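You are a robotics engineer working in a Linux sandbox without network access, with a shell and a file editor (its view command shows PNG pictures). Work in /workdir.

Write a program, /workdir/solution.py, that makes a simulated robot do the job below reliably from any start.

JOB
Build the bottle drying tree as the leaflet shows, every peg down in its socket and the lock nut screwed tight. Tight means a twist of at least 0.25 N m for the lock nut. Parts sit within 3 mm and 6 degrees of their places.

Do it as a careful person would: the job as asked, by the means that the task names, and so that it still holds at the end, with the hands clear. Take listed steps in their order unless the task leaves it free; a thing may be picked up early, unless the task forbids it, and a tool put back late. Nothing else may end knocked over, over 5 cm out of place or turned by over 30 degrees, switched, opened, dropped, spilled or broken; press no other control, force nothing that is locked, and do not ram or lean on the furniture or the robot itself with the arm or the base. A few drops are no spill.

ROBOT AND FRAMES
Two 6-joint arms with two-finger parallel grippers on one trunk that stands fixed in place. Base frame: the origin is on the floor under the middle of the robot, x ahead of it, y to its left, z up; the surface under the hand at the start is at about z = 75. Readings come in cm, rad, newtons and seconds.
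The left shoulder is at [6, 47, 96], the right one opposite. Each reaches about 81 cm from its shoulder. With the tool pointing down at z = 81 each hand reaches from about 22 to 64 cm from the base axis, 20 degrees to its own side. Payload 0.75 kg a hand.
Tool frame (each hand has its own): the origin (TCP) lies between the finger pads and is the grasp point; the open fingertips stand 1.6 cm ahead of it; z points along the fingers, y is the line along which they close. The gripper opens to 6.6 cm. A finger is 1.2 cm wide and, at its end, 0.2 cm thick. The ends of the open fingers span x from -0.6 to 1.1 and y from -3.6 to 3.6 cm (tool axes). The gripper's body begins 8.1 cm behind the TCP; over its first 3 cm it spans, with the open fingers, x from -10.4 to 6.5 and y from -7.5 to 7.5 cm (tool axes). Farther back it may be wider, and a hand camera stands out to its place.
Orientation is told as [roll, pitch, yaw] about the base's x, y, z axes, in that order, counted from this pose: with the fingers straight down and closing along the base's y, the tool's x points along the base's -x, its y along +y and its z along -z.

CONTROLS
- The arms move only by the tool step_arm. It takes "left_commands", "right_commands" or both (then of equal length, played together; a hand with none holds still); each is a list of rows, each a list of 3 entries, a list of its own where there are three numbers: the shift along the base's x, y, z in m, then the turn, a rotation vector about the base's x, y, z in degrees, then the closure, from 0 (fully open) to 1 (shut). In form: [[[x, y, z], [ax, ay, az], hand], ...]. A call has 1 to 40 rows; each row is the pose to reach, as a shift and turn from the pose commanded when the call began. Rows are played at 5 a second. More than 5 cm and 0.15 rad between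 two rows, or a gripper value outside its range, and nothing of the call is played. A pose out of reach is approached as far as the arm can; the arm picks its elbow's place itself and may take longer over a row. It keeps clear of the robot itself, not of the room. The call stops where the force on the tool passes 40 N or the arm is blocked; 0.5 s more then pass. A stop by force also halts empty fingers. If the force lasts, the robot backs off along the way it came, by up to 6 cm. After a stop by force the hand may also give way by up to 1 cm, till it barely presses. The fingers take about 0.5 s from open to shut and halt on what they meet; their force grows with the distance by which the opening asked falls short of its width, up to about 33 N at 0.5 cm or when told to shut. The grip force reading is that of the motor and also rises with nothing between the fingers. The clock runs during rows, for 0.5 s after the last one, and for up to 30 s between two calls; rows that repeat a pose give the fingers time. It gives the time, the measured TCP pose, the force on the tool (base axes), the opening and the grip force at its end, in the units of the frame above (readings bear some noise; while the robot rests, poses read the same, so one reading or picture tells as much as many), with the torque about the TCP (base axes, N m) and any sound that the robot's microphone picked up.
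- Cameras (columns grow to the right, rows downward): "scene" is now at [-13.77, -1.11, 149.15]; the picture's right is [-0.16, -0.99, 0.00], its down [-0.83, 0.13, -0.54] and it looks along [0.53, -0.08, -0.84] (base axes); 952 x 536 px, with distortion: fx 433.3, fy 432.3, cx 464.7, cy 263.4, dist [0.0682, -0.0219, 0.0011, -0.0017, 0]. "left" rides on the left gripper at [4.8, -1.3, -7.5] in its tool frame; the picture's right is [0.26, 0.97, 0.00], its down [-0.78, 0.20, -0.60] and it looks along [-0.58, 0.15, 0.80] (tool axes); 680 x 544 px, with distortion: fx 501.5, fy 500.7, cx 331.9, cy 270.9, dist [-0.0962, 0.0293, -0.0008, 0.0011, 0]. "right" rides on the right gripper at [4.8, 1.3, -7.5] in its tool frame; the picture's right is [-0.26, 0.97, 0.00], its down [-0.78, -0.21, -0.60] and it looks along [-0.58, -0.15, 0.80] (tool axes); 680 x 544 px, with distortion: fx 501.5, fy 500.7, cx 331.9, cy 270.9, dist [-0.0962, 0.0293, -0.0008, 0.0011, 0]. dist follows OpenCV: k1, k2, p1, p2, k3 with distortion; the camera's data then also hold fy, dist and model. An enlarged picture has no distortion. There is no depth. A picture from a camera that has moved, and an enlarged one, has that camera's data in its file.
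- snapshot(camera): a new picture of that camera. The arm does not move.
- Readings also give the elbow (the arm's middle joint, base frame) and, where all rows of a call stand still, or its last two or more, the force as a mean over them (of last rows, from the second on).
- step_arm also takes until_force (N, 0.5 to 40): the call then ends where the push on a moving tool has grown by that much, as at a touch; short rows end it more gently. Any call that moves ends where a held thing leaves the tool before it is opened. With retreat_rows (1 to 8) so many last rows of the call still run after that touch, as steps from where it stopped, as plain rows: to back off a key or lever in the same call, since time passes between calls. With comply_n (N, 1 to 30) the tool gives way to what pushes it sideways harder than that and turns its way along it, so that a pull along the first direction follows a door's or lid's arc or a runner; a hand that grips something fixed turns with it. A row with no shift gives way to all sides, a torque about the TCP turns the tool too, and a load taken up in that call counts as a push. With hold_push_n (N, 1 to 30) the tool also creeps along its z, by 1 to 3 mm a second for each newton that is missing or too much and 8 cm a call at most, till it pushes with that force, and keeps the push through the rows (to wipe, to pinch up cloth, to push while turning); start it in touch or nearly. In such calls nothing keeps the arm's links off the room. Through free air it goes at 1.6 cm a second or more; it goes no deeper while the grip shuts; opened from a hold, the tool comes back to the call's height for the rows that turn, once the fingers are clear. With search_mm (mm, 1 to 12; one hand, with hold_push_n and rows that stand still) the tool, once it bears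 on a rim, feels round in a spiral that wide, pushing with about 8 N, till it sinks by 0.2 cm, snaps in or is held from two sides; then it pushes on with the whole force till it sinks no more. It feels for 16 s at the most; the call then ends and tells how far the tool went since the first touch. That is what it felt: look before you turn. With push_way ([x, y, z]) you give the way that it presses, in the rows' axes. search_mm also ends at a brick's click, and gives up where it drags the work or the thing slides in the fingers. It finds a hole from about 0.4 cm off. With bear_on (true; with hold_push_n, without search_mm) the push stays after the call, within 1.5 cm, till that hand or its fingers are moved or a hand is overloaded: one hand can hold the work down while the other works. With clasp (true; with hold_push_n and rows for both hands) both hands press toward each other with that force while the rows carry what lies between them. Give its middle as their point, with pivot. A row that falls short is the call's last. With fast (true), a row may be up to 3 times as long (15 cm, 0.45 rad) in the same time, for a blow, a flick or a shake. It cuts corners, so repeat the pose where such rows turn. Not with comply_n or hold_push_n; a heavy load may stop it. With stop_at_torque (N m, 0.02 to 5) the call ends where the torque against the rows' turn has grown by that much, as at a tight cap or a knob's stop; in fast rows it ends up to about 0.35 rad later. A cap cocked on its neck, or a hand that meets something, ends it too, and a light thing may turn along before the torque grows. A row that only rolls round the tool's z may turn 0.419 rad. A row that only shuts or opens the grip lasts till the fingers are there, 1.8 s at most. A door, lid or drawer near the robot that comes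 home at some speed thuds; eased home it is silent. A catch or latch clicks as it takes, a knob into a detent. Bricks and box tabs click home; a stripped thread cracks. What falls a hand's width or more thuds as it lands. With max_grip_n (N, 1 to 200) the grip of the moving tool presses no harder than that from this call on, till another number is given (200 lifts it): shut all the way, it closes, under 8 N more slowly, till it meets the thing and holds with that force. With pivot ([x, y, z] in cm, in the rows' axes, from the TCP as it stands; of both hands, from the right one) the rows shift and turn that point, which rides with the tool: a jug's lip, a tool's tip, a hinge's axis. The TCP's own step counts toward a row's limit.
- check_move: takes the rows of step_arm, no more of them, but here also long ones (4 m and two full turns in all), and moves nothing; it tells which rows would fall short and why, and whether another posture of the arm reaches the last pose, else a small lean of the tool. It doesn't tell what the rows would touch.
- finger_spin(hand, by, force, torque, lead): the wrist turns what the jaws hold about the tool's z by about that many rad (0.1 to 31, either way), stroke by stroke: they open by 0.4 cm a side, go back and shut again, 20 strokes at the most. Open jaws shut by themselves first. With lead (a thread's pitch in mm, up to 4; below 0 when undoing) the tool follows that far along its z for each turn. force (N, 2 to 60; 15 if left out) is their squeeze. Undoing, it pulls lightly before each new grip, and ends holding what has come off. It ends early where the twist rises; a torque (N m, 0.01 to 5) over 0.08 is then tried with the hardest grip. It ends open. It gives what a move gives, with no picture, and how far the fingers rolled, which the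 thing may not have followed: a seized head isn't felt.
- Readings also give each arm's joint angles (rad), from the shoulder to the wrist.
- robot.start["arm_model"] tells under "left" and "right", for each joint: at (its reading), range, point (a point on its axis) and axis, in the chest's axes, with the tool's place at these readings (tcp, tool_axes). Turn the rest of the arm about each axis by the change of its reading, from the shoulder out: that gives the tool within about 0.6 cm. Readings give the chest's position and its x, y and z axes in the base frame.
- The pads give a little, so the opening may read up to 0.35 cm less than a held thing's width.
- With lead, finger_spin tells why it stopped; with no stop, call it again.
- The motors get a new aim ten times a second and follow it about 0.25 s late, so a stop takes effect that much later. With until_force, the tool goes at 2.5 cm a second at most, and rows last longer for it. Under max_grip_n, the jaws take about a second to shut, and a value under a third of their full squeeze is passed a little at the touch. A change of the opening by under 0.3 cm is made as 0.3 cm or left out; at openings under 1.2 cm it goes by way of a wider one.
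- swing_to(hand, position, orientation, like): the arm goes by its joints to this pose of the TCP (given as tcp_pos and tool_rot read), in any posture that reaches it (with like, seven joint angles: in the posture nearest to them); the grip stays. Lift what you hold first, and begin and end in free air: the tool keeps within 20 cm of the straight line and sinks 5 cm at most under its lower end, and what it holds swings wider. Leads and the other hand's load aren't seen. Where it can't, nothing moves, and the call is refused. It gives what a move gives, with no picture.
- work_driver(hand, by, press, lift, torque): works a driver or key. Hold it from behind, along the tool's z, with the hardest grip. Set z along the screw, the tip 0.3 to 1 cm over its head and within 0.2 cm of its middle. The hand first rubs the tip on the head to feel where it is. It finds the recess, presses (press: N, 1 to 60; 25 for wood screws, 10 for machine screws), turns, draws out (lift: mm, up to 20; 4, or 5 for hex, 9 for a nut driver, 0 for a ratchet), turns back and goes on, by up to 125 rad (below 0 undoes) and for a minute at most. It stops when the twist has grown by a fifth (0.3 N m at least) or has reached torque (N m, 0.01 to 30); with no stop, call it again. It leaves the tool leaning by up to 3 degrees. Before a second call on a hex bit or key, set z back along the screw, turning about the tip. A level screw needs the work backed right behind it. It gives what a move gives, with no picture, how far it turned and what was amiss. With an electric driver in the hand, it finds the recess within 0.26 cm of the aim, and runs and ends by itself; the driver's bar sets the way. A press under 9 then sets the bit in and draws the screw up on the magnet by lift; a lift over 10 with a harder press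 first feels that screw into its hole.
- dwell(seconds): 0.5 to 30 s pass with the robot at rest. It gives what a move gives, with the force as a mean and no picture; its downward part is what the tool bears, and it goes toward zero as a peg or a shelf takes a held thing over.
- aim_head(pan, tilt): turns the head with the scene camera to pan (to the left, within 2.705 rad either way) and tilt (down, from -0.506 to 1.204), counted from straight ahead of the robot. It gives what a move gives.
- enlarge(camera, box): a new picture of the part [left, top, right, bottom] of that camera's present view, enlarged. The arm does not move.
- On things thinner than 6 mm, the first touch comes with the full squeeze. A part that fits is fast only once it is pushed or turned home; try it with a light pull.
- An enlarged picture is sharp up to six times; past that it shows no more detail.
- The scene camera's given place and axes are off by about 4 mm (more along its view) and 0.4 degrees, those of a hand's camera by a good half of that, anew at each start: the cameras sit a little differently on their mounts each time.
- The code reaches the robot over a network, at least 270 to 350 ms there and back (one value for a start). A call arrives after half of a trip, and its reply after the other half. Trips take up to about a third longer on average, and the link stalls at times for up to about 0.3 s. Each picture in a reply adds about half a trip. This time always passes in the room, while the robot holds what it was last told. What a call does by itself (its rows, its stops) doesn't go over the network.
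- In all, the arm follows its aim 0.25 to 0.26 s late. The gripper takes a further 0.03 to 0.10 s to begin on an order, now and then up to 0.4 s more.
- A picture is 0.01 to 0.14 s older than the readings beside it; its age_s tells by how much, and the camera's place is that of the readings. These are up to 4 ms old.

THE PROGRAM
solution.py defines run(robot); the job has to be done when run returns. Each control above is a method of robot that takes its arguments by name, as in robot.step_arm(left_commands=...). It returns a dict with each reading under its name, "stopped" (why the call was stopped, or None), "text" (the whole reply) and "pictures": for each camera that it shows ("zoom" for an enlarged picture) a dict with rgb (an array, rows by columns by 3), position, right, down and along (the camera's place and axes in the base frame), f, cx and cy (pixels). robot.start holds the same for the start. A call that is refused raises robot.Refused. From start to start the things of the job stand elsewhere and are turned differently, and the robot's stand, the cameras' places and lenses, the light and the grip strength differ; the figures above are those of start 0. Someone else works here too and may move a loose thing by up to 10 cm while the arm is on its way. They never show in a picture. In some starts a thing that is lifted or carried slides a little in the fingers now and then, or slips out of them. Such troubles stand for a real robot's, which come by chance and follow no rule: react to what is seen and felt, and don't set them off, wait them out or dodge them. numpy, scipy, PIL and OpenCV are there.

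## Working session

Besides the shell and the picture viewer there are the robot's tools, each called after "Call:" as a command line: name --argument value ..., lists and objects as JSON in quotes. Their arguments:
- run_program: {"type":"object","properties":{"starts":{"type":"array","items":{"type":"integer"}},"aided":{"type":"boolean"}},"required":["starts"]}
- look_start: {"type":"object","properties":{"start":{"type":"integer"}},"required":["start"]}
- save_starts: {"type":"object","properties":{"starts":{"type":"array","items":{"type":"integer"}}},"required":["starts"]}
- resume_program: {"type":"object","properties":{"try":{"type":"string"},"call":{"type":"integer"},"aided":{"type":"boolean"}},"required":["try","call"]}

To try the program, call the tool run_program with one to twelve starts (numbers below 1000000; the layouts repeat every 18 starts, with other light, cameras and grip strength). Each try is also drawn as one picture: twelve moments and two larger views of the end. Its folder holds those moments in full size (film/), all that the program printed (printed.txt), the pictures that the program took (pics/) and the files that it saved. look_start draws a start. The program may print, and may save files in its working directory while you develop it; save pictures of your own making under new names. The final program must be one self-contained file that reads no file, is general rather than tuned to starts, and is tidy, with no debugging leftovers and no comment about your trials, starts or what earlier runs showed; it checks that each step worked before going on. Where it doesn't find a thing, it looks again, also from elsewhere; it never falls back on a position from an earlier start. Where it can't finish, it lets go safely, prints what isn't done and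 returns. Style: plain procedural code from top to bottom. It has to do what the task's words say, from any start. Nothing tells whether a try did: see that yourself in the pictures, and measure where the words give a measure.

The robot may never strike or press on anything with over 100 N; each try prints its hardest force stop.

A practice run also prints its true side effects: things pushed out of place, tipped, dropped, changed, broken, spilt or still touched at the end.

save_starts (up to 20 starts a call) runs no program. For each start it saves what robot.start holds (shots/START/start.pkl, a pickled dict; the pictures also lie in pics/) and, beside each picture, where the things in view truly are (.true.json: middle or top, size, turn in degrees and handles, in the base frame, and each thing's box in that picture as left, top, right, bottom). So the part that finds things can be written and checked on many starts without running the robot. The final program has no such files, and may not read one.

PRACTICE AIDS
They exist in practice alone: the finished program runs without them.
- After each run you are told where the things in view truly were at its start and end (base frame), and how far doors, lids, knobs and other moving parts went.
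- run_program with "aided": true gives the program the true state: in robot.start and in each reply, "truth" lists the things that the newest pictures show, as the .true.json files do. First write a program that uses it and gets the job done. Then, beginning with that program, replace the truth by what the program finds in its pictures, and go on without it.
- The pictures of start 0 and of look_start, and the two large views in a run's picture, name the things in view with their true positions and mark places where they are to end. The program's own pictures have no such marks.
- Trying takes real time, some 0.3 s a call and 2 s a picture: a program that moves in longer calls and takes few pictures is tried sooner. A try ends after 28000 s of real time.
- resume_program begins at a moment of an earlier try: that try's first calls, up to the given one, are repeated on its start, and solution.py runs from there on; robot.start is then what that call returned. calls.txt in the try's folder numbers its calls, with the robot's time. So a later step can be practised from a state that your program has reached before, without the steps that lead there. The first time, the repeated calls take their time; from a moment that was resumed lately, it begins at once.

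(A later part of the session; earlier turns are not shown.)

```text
truly, at the start (base frame, cm): spacer ring middle [41.0, -33.5, 77.2], turned 178.0 degrees; peg hub middle [54.0, -34.8, 78.5], turned -90.0 degrees; long peg middle [49.0, 19.2, 81.9], turned -90.0 degrees; long peg middle [49.0, 14.8, 81.9], turned -90.0 degrees; long peg middle [49.0, 10.4, 81.9], turned -90.0 degrees; long peg middle [49.0, 6.0, 81.9], turned -90.0 degrees; spacer ring middle [29.9, -32.8, 77.2], turned -101.0 degrees; peg hub middle [61.6, -49.4, 78.5], turned 75.0 degrees; long peg middle [54.5, 19.2, 81.9], turned -90.0 degrees; long peg middle [54.5, 14.8, 81.9], turned -90.0 degrees; long peg middle [54.5, 10.4, 81.9], turned -90.0 degrees; long peg middle [54.5, 6.0, 81.9], turned -90.0 degrees; spacer ring middle [31.5, -25.7, 77.2], turned 111.0 degrees; peg hub middle [36.9, -46.7, 78.5], turned -112.0 degrees; short peg middle [39.5, 19.2, 80.2], turned -90.0 degrees; short peg middle [39.5, 14.8, 80.2], turned -90.0 degrees
truly, at the end (base frame, cm): spacer ring middle [41.0, -33.5, 77.2], turned 178.0 degrees; peg hub middle [54.0, -34.8, 78.5], turned -90.0 degrees; long peg middle [49.0, 19.2, 81.9], turned -90.0 degrees; long peg middle [49.0, 14.8, 81.9], turned -90.0 degrees; long peg middle [49.0, 10.4, 81.9], turned -90.0 degrees; long peg middle [49.0, 6.0, 81.9], turned -90.0 degrees; spacer ring middle [29.9, -32.8, 77.2], turned -101.0 degrees; peg hub middle [61.6, -49.4, 78.5], turned 75.0 degrees; long peg middle [54.5, 19.2, 81.9], turned -90.0 degrees; long peg middle [54.5, 14.8, 81.9], turned -90.0 degrees; long peg middle [54.5, 10.4, 81.9], turned -90.0 degrees; long peg middle [54.5, 6.0, 81.9], turned -90.0 degrees; spacer ring middle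 [31.5, -25.7, 77.2], turned 111.0 degrees; peg hub middle [36.9, -46.7, 78.5], turned -112.0 degrees; short peg middle [39.5, 19.2, 80.2], turned -90.0 degrees; short peg middle [39.5, 14.8, 80.2], turned -90.0 degrees
left [0.44 0.49 0.48 0.64 0.1  0.13] [ -1.75  -8.68   7.14  -4.43  -7.    -5.91   2.96 -11.85   7.     7.56   0.09   6.33]
left [0.39 0.47 0.08 0.3  0.2  0.25] [-0.25 -1.51 -2.4  -0.34 -6.8  -7.09 -1.99 -4.85  6.21  7.56  4.22  2.6 ]
left [0.22 0.19 0.18 0.09 0.06 0.07] [ 3.81 -0.42 -2.56 -4.03 -9.1   4.67  5.25 -2.1   9.44  1.23  1.79  3.38]
left [0.25 0.18 0.21 0.08 0.15 0.19] [ 0.62 -1.18 -3.49 -5.11 -8.18 -1.9   2.82 -3.3   5.75  3.22 11.06  0.81]
left [0.3  0.19 0.22 0.11 0.08 0.13] [-2.64 -2.75 -1.43 -5.52 -9.47  1.01 -0.05 -3.85  9.13  3.22  3.3  -0.48]
left [0.08 0.14 0.11 0.09 0.14 0.07] [ 0.17  0.15 -4.26 -6.34 -4.7  -3.32 -3.54 -7.48  7.25  7.63  3.34 -2.69]
left [0.24 0.13 0.35 0.39 0.42 0.49] [ 0.95  1.52 -9.78 -4.06  0.38  0.29  1.26 -2.54  1.91  4.87 11.73 -0.85]
right [0.17 0.11 0.17 0.16 0.08 0.04] [ 1.17 -0.67 -3.15 -5.17 -1.12  0.39  5.   -3.48  3.88  0.89  6.18  5.28]
right [0.12 0.13 0.21 0.14 0.24 0.23] [-5.1  -1.61 -7.38 -4.66 -3.57 -9.98  4.05 -2.8   4.84  1.71 11.16  5.23]
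right [0.27 0.06 0.1  0.2  0.14 0.17] [ -3.9   -3.56   0.15 -11.28  -3.57   6.18   2.65  -2.8    4.84  -6.55   1.69  10.71]
right [0.12 0.06 0.12 0.31 0.2  0.25] [-6.11 -1.62 -5.41 -2.34 -2.75  0.81  0.2  -2.8   3.89  0.45  8.42 -0.74]
right [0.28 0.16 0.12 0.09 0.06 0.1 ] [-2.81 -3.52 -2.44 -5.2  -4.91 -4.15  0.75 -4.26  7.03  4.65  3.58  4.57]
right [0.16 0.19 0.11 0.1  0.28 0.21] [ -4.17  -1.91  -7.75  -3.88  -4.67 -20.07  -1.44  -4.61   0.53  16.74  13.04  -0.91]
right [0.19 0.09 0.23 0.27 0.16 0.14] [ -3.18  -3.41  -1.82  -3.02  -5.28 -12.52  -1.44  -4.04   6.75  11.8    4.66  -2.19]

start 4: the program ran to its end; ended at 177 s after 93 calls; force stops 0; side effects: none; picture: runs/007_start4/film.png
truly, at the start (base frame, cm): spacer ring middle [52.1, -42.7, 77.2], turned -14.0 degrees; peg hub middle [54.0, -24.8, 78.5], turned -90.0 degrees; long peg middle [49.0, 29.2, 81.9], turned -90.0 degrees; long peg middle [49.0, 24.8, 81.9], turned -90.0 degrees; long peg middle [49.0, 20.4, 81.9], turned -90.0 degrees; long peg middle [49.0, 16.0, 81.9], turned -90.0 degrees; spacer ring middle [28.6, -32.1, 77.2], turned 63.0 degrees; peg hub middle [41.2, -31.5, 78.5], turned 174.0 degrees; long peg middle [54.5, 29.2, 81.9], turned -90.0 degrees; long peg middle [54.5, 24.8, 81.9], turned -90.0 degrees; long peg middle [54.5, 20.4, 81.9], turned -90.0 degrees; long peg middle [54.5, 16.0, 81.9], turned -90.0 degrees; spacer ring middle [45.6, -41.5, 77.2], turned 40.0 degrees; peg hub middle [35.0, -43.0, 78.5], turned -16.0 degrees; short peg middle [39.5, 29.2, 80.2], turned -90.0 degrees; short peg middle [39.5, 24.8, 80.2], turned -90.0 degrees
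truly, at the end (base frame, cm): spacer ring middle [52.1, -42.7, 77.2], turned -14.0 degrees; peg hub middle [54.0, -24.8, 78.5], turned -90.0 degrees; long peg middle [49.0, 29.2, 81.9], turned -90.0 degrees; long peg middle [49.0, 24.8, 81.9], turned -90.0 degrees; long peg middle [49.0, 20.4, 81.9], turned -90.0 degrees; long peg middle [49.0, 16.0, 81.9], turned -90.0 degrees; spacer ring middle [28.6, -32.1, 77.2], turned 63.0 degrees; peg hub middle [41.2, -31.5, 78.5], turned 174.0 degrees; long peg middle [54.5, 29.2, 81.9], turned -90.0 degrees; long peg middle [54.5, 24.8, 81.9], turned -90.0 degrees; long peg middle [54.5, 20.4, 81.9], turned -90.0 degrees; long peg middle [54.5, 16.0, 81.9], turned -90.0 degrees; spacer ring middle [45.6, -41.5, 77.2], turned 40.0 degrees; peg hub middle [35.0, -43.0, 78.5], turned -16.0 degrees; short peg middle [39.5, 29.2, 80.2], turned -90.0 degrees; short peg middle [39.5, 24.8, 80.2], turned -90.0 degrees
left [0.08 0.29 0.2  0.16 0.19 0.16] [-1.25 -4.01 -4.25 -2.   -3.13 -2.56  1.26 -2.89  4.21  3.11  5.5   4.81]
left [0.11 0.13 0.11 0.09 0.15 0.11] [-0.56 -1.99 -6.36 -5.88 -5.55 -7.07  1.71 -4.74  6.98  9.02  7.88 10.12]
left [0.11 0.04 0.05 0.09 0.06 0.11] [-3.2  -2.96 -2.78 -3.19 -6.97 -3.81 -0.12 -5.7   6.58  6.13  3.69  2.46]
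left [0.14 0.09 0.16 0.2  0.02 0.04] [-4.58  1.42 -5.43  0.72 -5.44 -4.63 -1.95 -5.85  6.72  8.45  7.05 -4.47]
left [0.12 0.11 0.07 0.16 0.13 0.15] [-2.52 -1.9  -3.26 -4.59 -5.6  -1.81  2.63 -5.79  6.72  8.55  6.83  1.75]
left [0.07 0.13 0.15 0.07 0.12 0.17] [-1.75 -5.52  0.63 -4.59 -2.81  0.61  2.63 -9.04  4.68  3.97  0.73  1.89]
left [0.2  0.26 0.19 0.2  0.11 0.16] [-2.61 -2.38 -2.01 -4.4  -6.75 -2.54  0.61 -9.97  9.05  4.72  2.7   1.5 ]
right [0.28 0.21 0.07 0.05 0.06 0.14] [ 0.81  1.77 -6.01 -2.62 -2.39 -2.22  2.99 -4.56  3.33  3.87  9.16  4.72]
right [0.16 0.09 0.19 0.16 0.11 0.08] [-0.35  0.39 -7.37 -9.62 -6.33  1.41  1.78 -4.02  4.82  0.5   7.67  9.54]
right [0.08 0.16 0.14 0.08 0.06 0.12] [-2.84 -2.59 -3.6  -2.22 -9.78 -4.94  0.55 -6.7   9.09  0.5   7.84  2.55]
right [0.13 0.09 0.11 0.15 0.09 0.21] [-2.43 -2.82 -2.08 -6.82 -6.95 -8.4  -2.78 -6.71 10.03  9.47  3.44  1.9 ]
right [0.14 0.16 0.2  0.22 0.17 0.16] [-2.73 -1.71 -1.11 -7.26 -5.24 -0.96  0.25 -6.71  7.65  2.74  3.58 -3.12]
right [0.02 0.1  0.12 0.11 0.12 0.17] [ 0.08 -0.12  0.82  1.74 -4.84 -0.96  0.13 -7.47  6.26  2.74  0.06 -1.38]
right [0.1  0.11 0.11 0.08 0.16 0.2 ] [-2.6  -1.97 -1.78 -5.24 -8.04 -7.25  0.91 -8.25  7.46  8.83  1.96  4.93]

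start 5: the program ran to its end; ended at 183 s after 93 calls; force stops 0; side effects: none; picture: runs/007_start5/film.png
truly, at the start (base frame, cm): spacer ring middle [29.6, -38.3, 77.2], turned 30.0 degrees; peg hub middle [52.5, -30.4, 78.5], turned -24.0 degrees; long peg middle [49.0, 29.2, 81.9], turned -90.0 degrees; long peg middle [49.0, 24.8, 81.9], turned -90.0 degrees; long peg middle [49.0, 20.4, 81.9], turned -90.0 degrees; long peg middle [49.0, 16.0, 81.9], turned -90.0 degrees; spacer ring middle [29.0, -31.5, 77.2], turned -106.0 degrees; peg hub middle [49.2, -45.8, 77.8], turned 170.0 degrees; long peg middle [54.5, 29.2, 81.9], turned -90.0 degrees; long peg middle [54.5, 24.8, 81.9], turned -90.0 degrees; long peg middle [54.5, 20.4, 81.9], turned -90.0 degrees; long peg middle [54.5, 16.0, 81.9], turned -90.0 degrees; spacer ring middle [29.6, -21.0, 77.2], turned 46.0 degrees; peg hub middle [39.0, -35.8, 78.5], turned -90.0 degrees; short peg middle [39.5, 29.2, 80.2], turned -90.0 degrees; short peg middle [39.5, 24.8, 80.2], turned -90.0 degrees
truly, at the end (base frame, cm): spacer ring middle [29.6, -38.3, 77.2], turned 30.0 degrees; peg hub middle [52.5, -30.4, 78.5], turned -24.0 degrees; long peg middle [49.0, 29.2, 81.9], turned -90.0 degrees; long peg middle [49.0, 24.8, 81.9], turned -90.0 degrees; long peg middle [49.0, 20.4, 81.9], turned -90.0 degrees; long peg middle [49.0, 16.0, 81.9], turned -90.0 degrees; spacer ring middle [29.0, -31.5, 77.2], turned -106.0 degrees; peg hub middle [49.2, -45.8, 77.8], turned 170.0 degrees; long peg middle [54.5, 29.2, 81.9], turned -90.0 degrees; long peg middle [54.5, 24.8, 81.9], turned -90.0 degrees; long peg middle [54.5, 20.4, 81.9], turned -90.0 degrees; long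 peg middle [54.5, 16.0, 81.9], turned -90.0 degrees; spacer ring middle [29.6, -21.0, 77.2], turned 46.0 degrees; peg hub middle [39.0, -35.8, 78.5], turned -90.0 degrees; short peg middle [39.5, 29.2, 80.2], turned -90.0 degrees; short peg middle [39.5, 24.8, 80.2], turned -90.0 degrees
left [0.37 0.58 0.09 0.11 0.06 0.11] [-0.55 -4.43 -4.87 -7.   -6.92  2.03  2.03 -4.83  6.35  0.97  4.66  6.02]
left [0.06 0.05 0.06 0.11 0.1  0.12] [-1.85 -1.54 -7.36 -3.14 -6.28 -0.56 -0.55 -5.42  5.69  4.14  7.41  1.29]
left [0.15 0.06 0.04 0.06 0.09 0.12] [-5.26 -0.57 -3.82 -1.17 -6.28 -7.56  1.28 -5.93  5.69  4.14  4.88  1.18]
left [0.27 0.08 0.26 0.27 0.17 0.18] [-1.48 -1.43 -7.34 -5.14 -6.67 -4.24  1.28 -3.77  3.67  6.14 10.24 -3.4 ]
left [0.03 0.14 0.06 0.19 0.15 0.18] [ -3.75  -1.18  -6.82   2.44  -6.24 -10.44   0.42  -4.01   6.8    8.    14.79  -4.82]
left [0.03 0.06 0.13 0.07 0.13 0.06] [-2.56 -3.   -6.82  5.36 -0.99 -3.29  0.38 -4.01  6.    4.94  7.79 -6.6 ]
left [0.1  0.09 0.09 0.11 0.02 0.09] [-1.55 -3.33 -4.    6.43 -0.99  4.51  0.21 -4.08  4.48  0.34  6.76 -5.86]
right [0.32 0.14 0.18 0.03 0.02 0.12] [-0.68 -0.92 -3.96 -6.05 -0.51 -4.46  2.11 -3.35  0.51  2.27  4.55  6.31]
right [0.08 0.1  0.19 0.08 0.15 0.1 ] [-4.12  0.56 -4.51 -4.82 -6.92 -3.96  0.27 -3.29  6.35  2.72  4.65  2.48]
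right [0.29 0.17 0.11 0.07 0.1  0.06] [-3.28 -1.97 -4.65 -1.53 -6.3  -3.18  0.27 -7.04  5.78  5.89  3.97  1.31]
right [0.09 0.22 0.16 0.05 0.1  0.09] [-3.34  1.54 -5.02  0.44 -6.3   3.25  0.3  -6.25  7.4  -0.15  4.58 -3.07]
right [0.02 0.15 0.1  0.13 0.08 0.07] [ 0.54  2.05 -3.64 -4.78 -6.48  3.66  4.5  -5.34  6.89 -2.14  2.67  5.89]
right [0.24 0.06 0.12 0.11 0.14 0.18] [-0.75  1.76 -4.54 -6.68 -1.67  3.66  2.37 -6.36  1.79  3.22  5.44  0.32]
right [0.12 0.06 0.1  0.05 0.05 0.05] [ 0.25 -0.89 -3.66 -5.09 -1.89 -0.51  4.63 -5.25  1.8   2.1   6.02  4.28]

start 6: the program ran to its end; ended at 179 s after 93 calls; force stops 0; side effects: none; picture: runs/007_start6/film.png
truly, at the start (base frame, cm): spacer ring middle [51.2, -45.3, 76.6], turned 65.0 degrees; peg hub middle [64.0, -24.8, 78.5], turned -90.0 degrees; long peg middle [59.0, 29.2, 81.9], turned -90.0 degrees; long peg middle [59.0, 24.8, 81.9], turned -90.0 degrees; long peg middle [59.0, 20.4, 81.9], turned -90.0 degrees; long peg middle [59.0, 16.0, 81.9], turned -90.0 degrees; spacer ring middle [45.0, -23.8, 77.2], turned -90.0 degrees; peg hub middle [64.9, -39.1, 78.5], turned -36.0 degrees; long peg middle [64.5, 29.2, 81.9], turned -90.0 degrees; long peg middle [64.5, 24.8, 81.9], turned -90.0 degrees; long peg middle [64.5, 20.4, 81.9], turned -90.0 degrees; long peg middle [64.5, 16.0, 81.9], turned -90.0 degrees; spacer ring middle [40.3, -32.3, 77.2], turned 110.0 degrees; peg hub middle [49.0, -35.8, 78.5], turned -90.0 degrees; short peg middle [49.5, 29.2, 80.2], turned -90.0 degrees; short peg middle [49.5, 24.8, 80.2], turned -90.0 degrees
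truly, at the end (base frame, cm): spacer ring middle [51.2, -45.3, 76.6], turned 65.0 degrees; peg hub middle [64.0, -24.8, 78.5], turned -90.0 degrees; long peg middle [59.0, 29.2, 81.9], turned -90.0 degrees; long peg middle [59.0, 24.8, 81.9], turned -90.0 degrees; long peg middle [59.0, 20.4, 81.9], turned -90.0 degrees; long peg middle [59.0, 16.0, 81.9], turned -90.0 degrees; spacer ring middle [45.0, -23.8, 77.2], turned -90.0 degrees; peg hub middle [64.9, -39.1, 78.5], turned -36.0 degrees; long peg middle [64.5, 29.2, 81.9], turned -90.0 degrees; long peg middle [64.5, 24.8, 81.9], turned -90.0 degrees; long peg middle [64.5, 20.4, 81.9], turned -90.0 degrees; long peg middle [64.5, 16.0, 81.9], turned -90.0 degrees; spacer ring middle [40.3, -32.3, 77.2], turned 110.0 degrees; peg hub middle [49.0, -35.8, 78.5], turned -90.0 degrees; short peg middle [49.5, 29.2, 80.2], turned -90.0 degrees; short peg middle [49.5, 24.8, 80.2], turned -90.0 degrees
left [0.43 0.28 0.24 0.11 0.07 0.13] [-1.14 -1.47 -3.08 -8.64 -5.18 -4.87 -0.24 -3.69  4.6   4.65  2.38  6.09]
left [0.22 0.17 0.1  0.26 0.21 0.23] [-1.21 -1.53 -8.63 -4.81 -5.78 -0.42  3.6  -6.63  6.78  2.19 10.46 -0.27]
left [0.38 0.08 0.04 0.23 0.1  0.11] [-4.   -2.57 -1.52 -2.12 -6.77 -0.91 -0.93 -6.98  6.87  6.17  6.34 -3.77]
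left [0.14 0.29 0.11 0.11 0.12 0.11] [-4.69 -1.87  0.03 -4.55 -6.29 -7.57 -1.32 -5.2  10.   12.11  1.08  2.55]
left [0.11 0.15 0.05 0.1  0.12 0.17] [-4.73 -4.11  0.73 -6.01 -8.64 -5.84 -1.24 -7.61 10.85 12.06  2.28  2.34]
left [0.23 0.15 0.06 0.4  0.24 0.31] [-1.85 -2.76 -2.55 -7.13 -6.39 -5.32 -0.43 -5.99  3.46  3.32  5.8   2.45]
left [0.24 0.16 0.25 0.14 0.12 0.08] [ -2.87   0.28  -4.24  -0.93  -5.36 -12.33   0.99  -4.47   3.65   9.71   4.81  -0.06]
right [0.24 0.3  0.1  0.11 0.15 0.1 ] [-4.33  3.41 -3.93  1.83 -0.83 -4.47 -6.04 -1.66 -1.41  0.75  3.21 -5.12]
right [0.32 0.06 0.12 0.29 0.11 0.14] [-1.46  3.33 -5.48 -3.71 -7.86 -4.65 -2.99 -7.31  3.49  3.14  8.26 -0.54]
right [0.37 0.15 0.16 0.11 0.17 0.18] [-5.56 -4.29 -1.31 -5.92 -5.05 -2.13 -1.97 -9.98  6.48  6.08  1.46 -1.15]
right [0.28 0.11 0.17 0.17 0.17 0.2 ] [-1.52 -3.7   1.37 -2.75 -4.86 -5.57  0.61 -9.98  3.59  6.08  1.38  2.68]
right [0.22 0.06 0.15 0.11 0.13 0.18] [ -0.77  -5.71  -1.97  -8.92  -9.2  -15.01   0.72  -9.16   5.36  13.53   4.07   9.2 ]
right [0.09 0.11 0.31 0.18 0.02 0.11] [-3.42  0.92 -7.28 -4.37 -3.34 -9.5  -0.03 -6.96  2.55  6.01  7.53  2.94]
right [0.18 0.04 0.08 0.07 0.17 0.14] [ 0.23  1.87 -8.68 -5.79 -4.46 -0.94 -0.03 -8.26  1.64  9.61  7.36  6.83]

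start 7: the program ran to its end; ended at 180 s after 93 calls; force stops 0; side effects: none; picture: runs/007_start7/film.png
truly, at the start (base frame, cm): spacer ring middle [45.1, -26.6, 77.2], turned -50.0 degrees; peg hub middle [54.0, -24.8, 78.5], turned -90.0 degrees; long peg middle [49.0, 29.2, 81.9], turned -90.0 degrees; long peg middle [49.0, 24.8, 81.9], turned -90.0 degrees; long peg middle [49.0, 20.4, 81.9], turned -90.0 degrees; long peg middle [49.0, 16.0, 81.9], turned -90.0 degrees; spacer ring middle [30.6, -40.1, 77.2], turned -51.0 degrees; peg hub middle [58.8, -37.9, 78.5], turned 40.0 degrees; long peg middle [54.5, 29.2, 81.9], turned -90.0 degrees; long peg middle [54.5, 24.8, 81.9], turned -90.0 degrees; long peg middle [54.5, 20.4, 81.9], turned -90.0 degrees; long peg middle [54.5, 16.0, 81.9], turned -90.0 degrees; spacer ring middle [30.6, -20.8, 77.2], turned -166.0 degrees; peg hub middle [40.9, -37.6, 78.5], turned -95.0 degrees; short peg middle [39.5, 29.2, 80.2], turned -90.0 degrees; short peg middle [39.5, 24.8, 80.2], turned -90.0 degrees
truly, at the end (base frame, cm): spacer ring middle [45.1, -26.6, 77.2], turned -50.0 degrees; peg hub middle [54.0, -24.8, 78.5], turned -90.0 degrees; long peg middle [49.0, 29.2, 81.9], turned -90.0 degrees; long peg middle [49.0, 24.8, 81.9], turned -90.0 degrees; long peg middle [49.0, 20.4, 81.9], turned -90.0 degrees; long peg middle [49.0, 16.0, 81.9], turned -90.0 degrees; spacer ring middle [30.6, -40.1, 77.2], turned -51.0 degrees; peg hub middle [58.8, -37.9, 78.5], turned 40.0 degrees; long peg middle [54.5, 29.2, 81.9], turned -90.0 degrees; long peg middle [54.5, 24.8, 81.9], turned -90.0 degrees; long peg middle [54.5, 20.4, 81.9], turned -90.0 degrees; long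 peg middle [54.5, 16.0, 81.9], turned -90.0 degrees; spacer ring middle [30.6, -20.8, 77.2], turned -166.0 degrees; peg hub middle [40.9, -37.6, 78.5], turned -95.0 degrees; short peg middle [39.5, 29.2, 80.2], turned -90.0 degrees; short peg middle [39.5, 24.8, 80.2], turned -90.0 degrees
left [0.25 0.35 0.24 0.23 0.1  0.08] [-3.5  -2.03 -2.66 -2.71 -3.87 -7.   -0.41 -0.02  5.69  3.65  1.78 -0.1 ]
left [0.24 0.05 0.05 0.2  0.08 0.12] [-1.67  0.65 -4.09 -5.47 -8.56 -0.08  2.26 -3.08  5.55  2.81  5.    2.49]
left [0.17 0.1  0.12 0.05 0.09 0.13] [-0.73 -0.63 -3.83 -4.66 -4.3   1.91  0.46 -3.51  5.03  1.99  2.53  1.2 ]
left [0.42 0.35 0.16 0.2  0.04 0.09] [-3.23 -6.73 -6.03 -8.64 -4.93 -2.8   1.25 -8.46  8.28  2.96  6.21  5.85]
left [0.31 0.26 0.09 0.09 0.03 0.07] [ 2.6  -3.58 -4.42 -1.64  2.2  -1.51  0.11 -9.61  8.28  2.43  6.74 -1.15]
left [0.29 0.1  0.1  0.08 0.12 0.15] [ 2.65  2.08 -6.83 -8.64 -3.54 -2.42  2.07 -9.61  6.65  2.68  4.64  5.85]
left [0.47 0.53 0.17 0.23 0.31 0.21] [-1.96 -0.87 -5.47 -7.24 -9.89  5.12  2.11 -3.92  3.79 -2.26  3.46  2.42]
right [0.3  0.21 0.16 0.1  0.29 0.32] [ -2.64   6.25  -5.4   -5.93  -3.16  -6.23   3.41 -12.47   6.34   1.28   2.82   6.16]
right [0.17 0.33 0.08 0.09 0.17 0.23] [-0.75  1.5  -7.61 -8.78 -3.41 -0.15  5.5  -6.34  6.62  1.45  8.53  7.64]
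right [0.21 0.14 0.16 0.11 0.17 0.16] [-2.27  3.1  -5.5  -8.85 -3.73 -0.99  5.02 -6.59  5.64  5.19  0.65  8.29]
right [0.3  0.26 0.12 0.16 0.23 0.23] [-0.41 -0.88 -6.9  -4.94 -1.23  3.5   5.55 -7.16  3.59  2.35  6.39  6.28]
right [0.28 0.09 0.05 0.07 0.09 0.04] [-3.25  0.54 -4.28  1.71  0.16 -0.46  1.06 -9.5   3.59  3.35  5.84 -2.35]
right [0.17 0.29 0.1  0.14 0.12 0.08] [-3.17 -1.04 -8.06 -3.58  0.32 -3.88  1.22 -8.28  4.32  5.02  9.79  3.98]
right [0.17 0.12 0.11 0.09 0.12 0.16] [-3.3   0.55 -5.43 -1.79  0.32 -1.38  2.45 -8.41  5.36  2.95  5.61  5.26]

start 8: the program ran to its end; ended at 177 s after 93 calls; force stops 0; side effects: none; picture: runs/007_start8/film.png
truly, at the start (base frame, cm): spacer ring middle [43.4, -45.8, 76.0], turned 6.0 degrees; peg hub middle [56.4, -26.1, 78.5], turned -174.0 degrees; long peg middle [54.0, 29.2, 81.9], turned -90.0 degrees; long peg middle [54.0, 24.8, 81.9], turned -90.0 degrees; long peg middle [54.0, 20.4, 81.9], turned -90.0 degrees; long peg middle [54.0, 16.0, 81.9], turned -90.0 degrees; spacer ring middle [45.2, -21.5, 77.2], turned 100.0 degrees; peg hub middle [56.6, -45.7, 77.7], turned -52.0 degrees; long peg middle [59.5, 29.2, 81.9], turned -90.0 degrees; long peg middle [59.5, 24.8, 81.9], turned -90.0 degrees; long peg middle [59.5, 20.4, 81.9], turned -90.0 degrees; long peg middle [59.5, 16.0, 81.9], turned -90.0 degrees; spacer ring middle [34.8, -14.5, 77.2], turned 23.0 degrees; peg hub middle [36.8, -33.0, 78.5], turned 4.0 degrees; short peg middle [44.5, 29.2, 80.2], turned -90.0 degrees; short peg middle [44.5, 24.8, 80.2], turned -90.0 degrees
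truly, at the end (base frame, cm): spacer ring middle [43.4, -45.8, 76.0], turned 6.0 degrees; peg hub middle [56.4, -26.1, 78.5], turned -174.0 degrees; long peg middle [54.0, 29.2, 81.9], turned -90.0 degrees; long peg middle [54.0, 24.8, 81.9], turned -90.0 degrees; long peg middle [54.0, 20.4, 81.9], turned -90.0 degrees; long peg middle [54.0, 16.0, 81.9], turned -90.0 degrees; spacer ring middle [45.2, -21.5, 77.2], turned 100.0 degrees; peg hub middle [56.6, -45.7, 77.7], turned -52.0 degrees; long peg middle [59.5, 29.2, 81.9], turned -90.0 degrees; long peg middle [59.5, 24.8, 81.9], turned -90.0 degrees; long peg middle [59.5, 20.4, 81.9], turned -90.0 degrees; long peg middle [59.5, 16.0, 81.9], turned -90.0 degrees; spacer ring middle [34.8, -14.5, 77.2], turned 23.0 degrees; peg hub middle [36.8, -33.0, 78.5], turned 4.0 degrees; short peg middle [44.5, 29.2, 80.2], turned -90.0 degrees; short peg middle [44.5, 24.8, 80.2], turned -90.0 degrees
left [0.24 0.44 0.18 0.11 0.14 0.2 ] [-3.75 -2.34 -1.48  3.14 -2.06 -1.46 -0.29 -7.3   5.02  4.59  7.02 -1.5 ]
left [0.15 0.2  0.1  0.08 0.17 0.2 ] [-1.15 -2.86 -4.31  2.03 -6.46 -4.73  1.77 -7.23  8.5   5.97  8.09 -1.15]
left [0.08 0.13 0.13 0.03 0.19 0.21] [-0.87  0.8  -3.07  2.6  -4.97 -8.07  3.47 -7.77  7.45 -0.58  0.55 -4.86]
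left [0.19 0.24 0.13 0.06 0.09 0.07] [-8.18  3.88 -8.66  2.73 -6.12 -7.64  1.41 -5.01  8.59 10.86  7.72 -7.09]
left [0.52 0.27 0.13 0.08 0.4  0.35] [-0.57 -4.82 -8.78 -6.52 -8.02 -4.53  1.41 -6.53  6.15  8.23  8.81  9.21]
left [0.24 0.08 0.07 0.17 0.2  0.19] [-1.19 -1.27 -9.07 -6.52 -9.18 -0.16  2.7  -5.39  6.15  2.53  9.99  8.06]
left [0.21 0.13 0.16 0.25 0.24 0.17] [-1.3  -5.18 -3.54 -4.91 -5.24 -0.16  2.11 -7.03  8.03  2.53  5.76  3.66]
right [0.26 0.16 0.09 0.12 0.03 0.1 ] [ 0.73  1.75 -4.22 -6.52 -1.1   3.89  5.69  0.   -0.16 -5.49  3.76  7.  ]
right [0.09 0.2  0.24 0.08 0.27 0.26] [-3.49 -1.32 -1.8  -5.39 -6.56 -2.1   3.45 -4.6   6.08  1.51  5.35  3.36]
right [0.11 0.2  0.16 0.11 0.12 0.18] [-3.65  0.14 -6.36 -2.77 -7.04 -1.04  4.07 -5.39  4.46  4.33  8.1   3.4 ]
right [0.22 0.04 0.16 0.09 0.13 0.08] [ 0.46  0.03 -3.18 -0.65 -4.8  -3.63  1.63 -3.33  4.39  6.81  5.11  0.28]
right [0.14 0.07 0.21 0.07 0.2  0.16] [-2.84 -3.84  0.97  1.07 -7.77 -0.23  0.8  -3.98  4.48  3.64  2.24 -0.99]
right [0.13 0.07 0.08 0.15 0.15 0.23] [-2.36 -3.12 -1.57 -4.88 -6.3   0.71  1.91 -3.87  3.39  1.    8.22  4.79]
right [0.14 0.07 0.12 0.12 0.09 0.08] [-4.68  1.19 -2.01 -4.86 -6.21 -0.39  1.88 -0.57  2.95  3.36  3.47  3.9 ]

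start 9: the program ran to its end; ended at 176 s after 93 calls; force stops 0; side effects: none; picture: runs/007_start9/film.png
truly, at the start (base frame, cm): spacer ring middle [44.3, -21.9, 77.2], turned -54.0 degrees; peg hub middle [54.0, -19.8, 78.5], turned -90.0 degrees; long peg middle [49.0, 34.2, 81.9], turned -90.0 degrees; long peg middle [49.0, 29.8, 81.9], turned -90.0 degrees; long peg middle [49.0, 25.4, 81.9], turned -90.0 degrees; long peg middle [49.0, 21.0, 81.9], turned -90.0 degrees; spacer ring middle [44.3, -31.9, 77.2], turned 25.0 degrees; peg hub middle [55.2, -35.1, 78.5], turned 6.0 degrees; long peg middle [54.5, 34.2, 81.9], turned -90.0 degrees; long peg middle [54.5, 29.8, 81.9], turned -90.0 degrees; long peg middle [54.5, 25.4, 81.9], turned -90.0 degrees; long peg middle [54.5, 21.0, 81.9], turned -90.0 degrees; spacer ring middle [30.6, -16.6, 77.2], turned 95.0 degrees; peg hub middle [32.1, -29.9, 78.5], turned 165.0 degrees; short peg middle [39.5, 34.2, 80.2], turned -90.0 degrees; short peg middle [39.5, 29.8, 80.2], turned -90.0 degrees
truly, at the end (base frame, cm): spacer ring middle [44.3, -21.9, 77.2], turned -54.0 degrees; peg hub middle [54.0, -19.8, 78.5], turned -90.0 degrees; long peg middle [49.0, 34.2, 81.9], turned -90.0 degrees; long peg middle [49.0, 29.8, 81.9], turned -90.0 degrees; long peg middle [49.0, 25.4, 81.9], turned -90.0 degrees; long peg middle [49.0, 21.0, 81.9], turned -90.0 degrees; spacer ring middle [44.3, -31.9, 77.2], turned 25.0 degrees; peg hub middle [55.2, -35.1, 78.5], turned 6.0 degrees; long peg middle [54.5, 34.2, 81.9], turned -90.0 degrees; long peg middle [54.5, 29.8, 81.9], turned -90.0 degrees; long peg middle [54.5, 25.4, 81.9], turned -90.0 degrees; long peg middle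 [54.5, 21.0, 81.9], turned -90.0 degrees; spacer ring middle [30.6, -16.6, 77.2], turned 95.0 degrees; peg hub middle [32.1, -29.9, 78.5], turned 165.0 degrees; short peg middle [39.5, 34.2, 80.2], turned -90.0 degrees; short peg middle [39.5, 29.8, 80.2], turned -90.0 degrees
left [0.72 0.29 0.3  0.53 0.4  0.39] [ 0.78 -7.84 -2.97 -6.29 -1.46 -3.84  0.8  -4.72  7.    0.35  4.27  3.77]
left [0.11 0.15 0.12 0.16 0.11 0.07] [-3.25 -2.2  -3.68  1.66 -4.64 -3.84 -0.3  -4.72  7.45  3.98  3.38  1.9 ]
left [0.15 0.26 0.15 0.15 0.24 0.28] [ 1.21 -3.03 -2.84 -5.34 -3.81 -1.2   1.58 -5.92  5.18  1.15  5.88  5.  ]
left [0.14 0.18 0.12 0.15 0.07 0.14] [ 1.5  -6.31  0.48 -5.99 -6.62  3.41  3.97 -6.16  7.09 -1.37  1.93  9.39]
left [0.1  0.1  0.14 0.27 0.29 0.32] [ -0.95  -2.09  -2.96  -5.64  -7.59 -10.59  -1.62  -7.69   6.82  10.62   6.27   4.09]
left [0.23 0.12 0.18 0.27 0.11 0.14] [ 1.9  -4.14 -4.31 -4.11 -2.7   0.62 -1.14 -6.85  7.58  4.14  3.71  5.55]
left [0.26 0.12 0.09 0.36 0.08 0.12] [ 2.   -6.67  1.49 -4.59 -6.64 -3.03  1.46 -2.75  2.46  6.63  3.25  3.89]
right [0.1  0.12 0.23 0.13 0.18 0.22] [  2.62  -1.89   1.68  -6.3   -5.77  11.01   1.5   -4.61   5.02 -10.81   3.24   5.68]
right [0.28 0.06 0.2  0.15 0.27 0.36] [ 1.95 -4.4  -2.47 -1.45 -9.96  7.2   5.45 -6.51  8.24 -3.81  6.08 10.6 ]
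right [0.25 0.38 0.23 0.1  0.24 0.23] [ -5.05   3.51  -4.71  -3.73 -10.59   0.2   -5.58  -7.08   2.31   2.59   6.18  -3.4 ]
right [0.2  0.19 0.12 0.06 0.33 0.36] [ -4.81  -1.2   -1.07  -3.66  -8.88  -4.55  -0.03 -11.68   5.57   3.07   6.79   2.37]
right [0.08 0.08 0.06 0.1  0.16 0.21] [ 0.69 -2.25 -3.18 -3.66 -5.77 -5.54  0.63 -9.46  5.22  1.91  4.7   5.56]
right [0.24 0.07 0.21 0.08 0.13 0.09] [ 0.69  1.29 -4.37 -4.95 -9.73 -3.03  0.17 -9.46  8.39  2.05  2.23  0.88]
right [0.17 0.23 0.24 0.14 0.34 0.29] [-3.04  5.72 -2.9  -1.21 -2.6   1.69  4.18 -4.41  1.71  3.83 -0.73  1.11]

start 10: the program ran to its end; ended at 171 s after 93 calls; force stops 0; side effects: none; picture: runs/007_start10/film.png
truly, at the start (base frame, cm): spacer ring middle [56.5, -44.4, 76.7], turned -160.0 degrees; peg hub middle [54.0, -24.8, 78.5], turned -90.0 degrees; long peg middle [49.0, 29.2, 81.9], turned -90.0 degrees; long peg middle [49.0, 24.8, 81.9], turned -90.0 degrees; long peg middle [49.0, 20.4, 81.9], turned -90.0 degrees; long peg middle [49.0, 16.0, 81.9], turned -90.0 degrees; spacer ring middle [30.0, -16.2, 77.2], turned 40.0 degrees; peg hub middle [39.2, -28.7, 78.5], turned -11.0 degrees; long peg middle [54.5, 29.2, 81.9], turned -90.0 degrees; long peg middle [54.5, 24.8, 81.9], turned -90.0 degrees; long peg middle [54.5, 20.4, 81.9], turned -90.0 degrees; long peg middle [54.5, 16.0, 81.9], turned -90.0 degrees; spacer ring middle [30.0, -37.1, 77.2], turned -54.0 degrees; peg hub middle [42.0, -45.6, 77.7], turned -172.0 degrees; short peg middle [39.5, 29.2, 80.2], turned -90.0 degrees; short peg middle [39.5, 24.8, 80.2], turned -90.0 degrees
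truly, at the end (base frame, cm): spacer ring middle [56.5, -44.4, 76.7], turned -160.0 degrees; peg hub middle [54.0, -24.8, 78.5], turned -90.0 degrees; long peg middle [49.0, 29.2, 81.9], turned -90.0 degrees; long peg middle [49.0, 24.8, 81.9], turned -90.0 degrees; long peg middle [49.0, 20.4, 81.9], turned -90.0 degrees; long peg middle [49.0, 16.0, 81.9], turned -90.0 degrees; spacer ring middle [30.0, -16.2, 77.2], turned 40.0 degrees; peg hub middle [39.2, -28.7, 78.5], turned -11.0 degrees; long peg middle [54.5, 29.2, 81.9], turned -90.0 degrees; long peg middle [54.5, 24.8, 81.9], turned -90.0 degrees; long peg middle [54.5, 20.4, 81.9], turned -90.0 degrees; long peg middle [54.5, 16.0, 81.9], turned -90.0 degrees; spacer ring middle [30.0, -37.1, 77.2], turned -54.0 degrees; peg hub middle [42.0, -45.6, 77.7], turned -172.0 degrees; short peg middle [39.5, 29.2, 80.2], turned -90.0 degrees; short peg middle [39.5, 24.8, 80.2], turned -90.0 degrees
left [0.31 0.06 0.08 0.1  0.24 0.29] [ 4.72 -2.97 -6.86 -4.25  0.61 -4.96  1.47  0.    3.69  4.18 10.89  0.79]
left [0.28 0.19 0.13 0.07 0.12 0.13] [-0.73 -4.17 -5.62 -3.01 -0.22 -0.06  0.44 -0.73  0.4   2.22  8.18 -0.64]
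left [0.26 0.24 0.49 0.21 0.26 0.3 ] [-2.97 -1.06 -7.25  2.   -0.22  0.01  1.34 -3.66  7.4   2.85  6.84 -0.43]
left [0.14 0.27 0.09 0.13 0.18 0.16] [-4.49 -3.38 -1.78  1.4  -0.22  3.25  2.22 -3.55  7.25 -3.42  7.77 -5.08]
left [0.14 0.14 0.18 0.07 0.17 0.16] [-1.84 -7.07 -0.52 -3.08 -7.22 -2.95  1.13 -4.23 12.65  3.99  5.25  0.25]
left [0.2  0.13 0.09 0.11 0.15 0.21] [-3.25 -1.12 -5.38  4.13 -9.7  -8.84  1.13 -4.23  9.54  8.48  6.4  -7.17]
left [0.15 0.12 0.08 0.23 0.21 0.23] [-3.19 -3.65 -3.88  1.03 -8.3  -1.03  1.98 -7.42  8.28 -0.07  2.55 -3.05]
right [0.44 0.42 0.33 0.39 0.3  0.32] [ -1.89  -1.72  -4.16   0.24  -1.21  -2.97   0.12 -10.83   4.33   1.02  10.58   1.95]
right [0.11 0.21 0.07 0.14 0.09 0.08] [-2.58 -1.59 -5.82 -2.64 -9.04 -4.48  0.15 -8.8   4.72  7.08  4.44  4.53]
right [0.32 0.16 0.15 0.07 0.19 0.12] [ -2.58  -2.65  -0.44  -5.05  -9.91  -2.28   2.32 -10.47   3.92   2.99   8.44   4.22]
right [0.08 0.06 0.1  0.03 0.05 0.12] [-0.81 -0.08 -2.51 -8.84 -3.69 -0.28  4.25 -7.76  1.57  3.9   5.78 10.64]
right [0.08 0.03 0.19 0.25 0.08 0.08] [ 0.6   0.22 -5.75 -9.66 -8.98 -2.97  0.76 -6.64  5.56 -0.84  6.77  5.57]
right [0.27 0.06 0.03 0.04 0.05 0.08] [ 0.36 -3.   -2.25 -1.99 -7.66 -0.94  3.45 -7.62  6.89 -0.84  5.88  4.64]
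right [0.2  0.18 0.19 0.23 0.34 0.38] [ -2.38  -4.16  -2.7   -2.21  -6.61  -3.07   0.44 -10.37   6.89  -0.84   6.72   8.23]

start 11: the program ran to its end; ended at 176 s after 93 calls; force stops 0; side effects: none; picture: runs/007_start11/film.png
truly, at the start (base frame, cm): spacer ring middle [38.8, -29.7, 77.2], turned -82.0 degrees; peg hub middle [59.0, -24.8, 78.5], turned -90.0 degrees; long peg middle [54.0, 29.2, 81.9], turned -90.0 degrees; long peg middle [54.0, 24.8, 81.9], turned -90.0 degrees; long peg middle [54.0, 20.4, 81.9], turned -90.0 degrees; long peg middle [54.0, 16.0, 81.9], turned -90.0 degrees; spacer ring middle [42.0, -20.3, 77.2], turned -80.0 degrees; peg hub middle [66.6, -38.1, 78.5], turned 83.0 degrees; long peg middle [59.5, 29.2, 81.9], turned -90.0 degrees; long peg middle [59.5, 24.8, 81.9], turned -90.0 degrees; long peg middle [59.5, 20.4, 81.9], turned -90.0 degrees; long peg middle [59.5, 16.0, 81.9], turned -90.0 degrees; spacer ring middle [35.3, -17.2, 77.2], turned 28.0 degrees; peg hub middle [43.4, -42.2, 78.5], turned 28.0 degrees; short peg middle [44.5, 29.2, 80.2], turned -90.0 degrees; short peg middle [44.5, 24.8, 80.2], turned -90.0 degrees
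truly, at the end (base frame, cm): spacer ring middle [38.8, -29.7, 77.2], turned -82.0 degrees; peg hub middle [59.0, -24.8, 78.5], turned -90.0 degrees; long peg middle [54.0, 29.2, 81.9], turned -90.0 degrees; long peg middle [54.0, 24.8, 81.9], turned -90.0 degrees; long peg middle [54.0, 20.4, 81.9], turned -90.0 degrees; long peg middle [54.0, 16.0, 81.9], turned -90.0 degrees; spacer ring middle [42.0, -20.3, 77.2], turned -80.0 degrees; peg hub middle [66.6, -38.1, 78.5], turned 83.0 degrees; long peg middle [59.5, 29.2, 81.9], turned -90.0 degrees; long peg middle [59.5, 24.8, 81.9], turned -90.0 degrees; long peg middle [59.5, 20.4, 81.9], turned -90.0 degrees; long peg middle [59.5, 16.0, 81.9], turned -90.0 degrees; spacer ring middle [35.3, -17.2, 77.2], turned 28.0 degrees; peg hub middle [43.4, -42.2, 78.5], turned 28.0 degrees; short peg middle [44.5, 29.2, 80.2], turned -90.0 degrees; short peg middle [44.5, 24.8, 80.2], turned -90.0 degrees
left [0.11 0.41 0.09 0.07 0.16 0.09] [-2.1  -1.5  -4.26 -7.   -6.29  4.48  3.06  0.    9.18 -1.26  1.83  7.  ]
left [0.18 0.03 0.05 0.15 0.12 0.13] [-0.8   0.23 -5.99 -0.3  -2.88  4.48  2.38 -2.09  5.96  0.08  6.73  7.11]
left [0.27 0.07 0.08 0.03 0.04 0.07] [-1.73  1.28 -8.03 -6.57 -5.16 -2.5   2.87 -8.41  7.37  3.73  7.71 -0.14]
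left [0.09 0.04 0.12 0.04 0.32 0.35] [ -3.13  -1.65  -7.76   3.24  -5.16  -6.47   0.14 -10.48   7.37   3.73   7.27  -6.11]
left [0.1  0.08 0.09 0.07 0.11 0.06] [ -2.79  -1.3   -5.4   -0.19  -6.23  -4.22   1.79 -11.32   7.37   4.44   6.64   0.43]
left [0.08 0.08 0.05 0.1  0.08 0.07] [-3.03 -0.09 -5.2  -2.35 -6.88  2.31  2.27 -8.13  6.73 -2.75  5.04  6.32]
left [0.11 0.04 0.04 0.09 0.12 0.14] [-3.03  0.95 -7.28  0.82 -8.31  3.73  2.27 -9.69  8.43  0.4   7.77  3.28]
right [0.19 0.36 0.38 0.11 0.11 0.18] [ 0.52 -3.96 -6.18 -2.39 -4.69 -3.68  0.29 -1.95  7.37  8.24  3.61  2.25]
right [0.15 0.12 0.08 0.1  0.16 0.11] [-5.68 -0.92 -7.89 -5.02 -4.05 -7.2   4.57 -2.72  8.14  2.33 10.67  3.75]
right [0.2  0.11 0.2  0.14 0.16 0.06] [  0.37  -2.2   -4.64 -11.92  -4.05   4.55   4.57  -5.18   1.76  -0.66   7.25  11.66]
right [0.17 0.16 0.15 0.04 0.14 0.22] [-0.94 -2.82 -3.2  -1.21 -7.01  0.23  4.39 -6.27  6.47  2.22  4.7   1.57]
right [0.1  0.04 0.07 0.15 0.24 0.14] [ 1.63 -1.87 -4.98 -6.45 -6.35 -6.77  1.88 -3.84  5.12  9.22  1.46 10.82]
right [0.13 0.08 0.09 0.09 0.08 0.13] [-2.81 -0.81 -6.21 -1.49 -2.43 -1.45  1.87 -2.74  6.55  5.32  5.67  3.82]
right [0.2  0.04 0.08 0.05 0.15 0.19] [-3.43 -2.65 -4.27 -1.71 -2.82 -2.4   1.87 -2.    2.88  5.66  6.54  3.06]
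```

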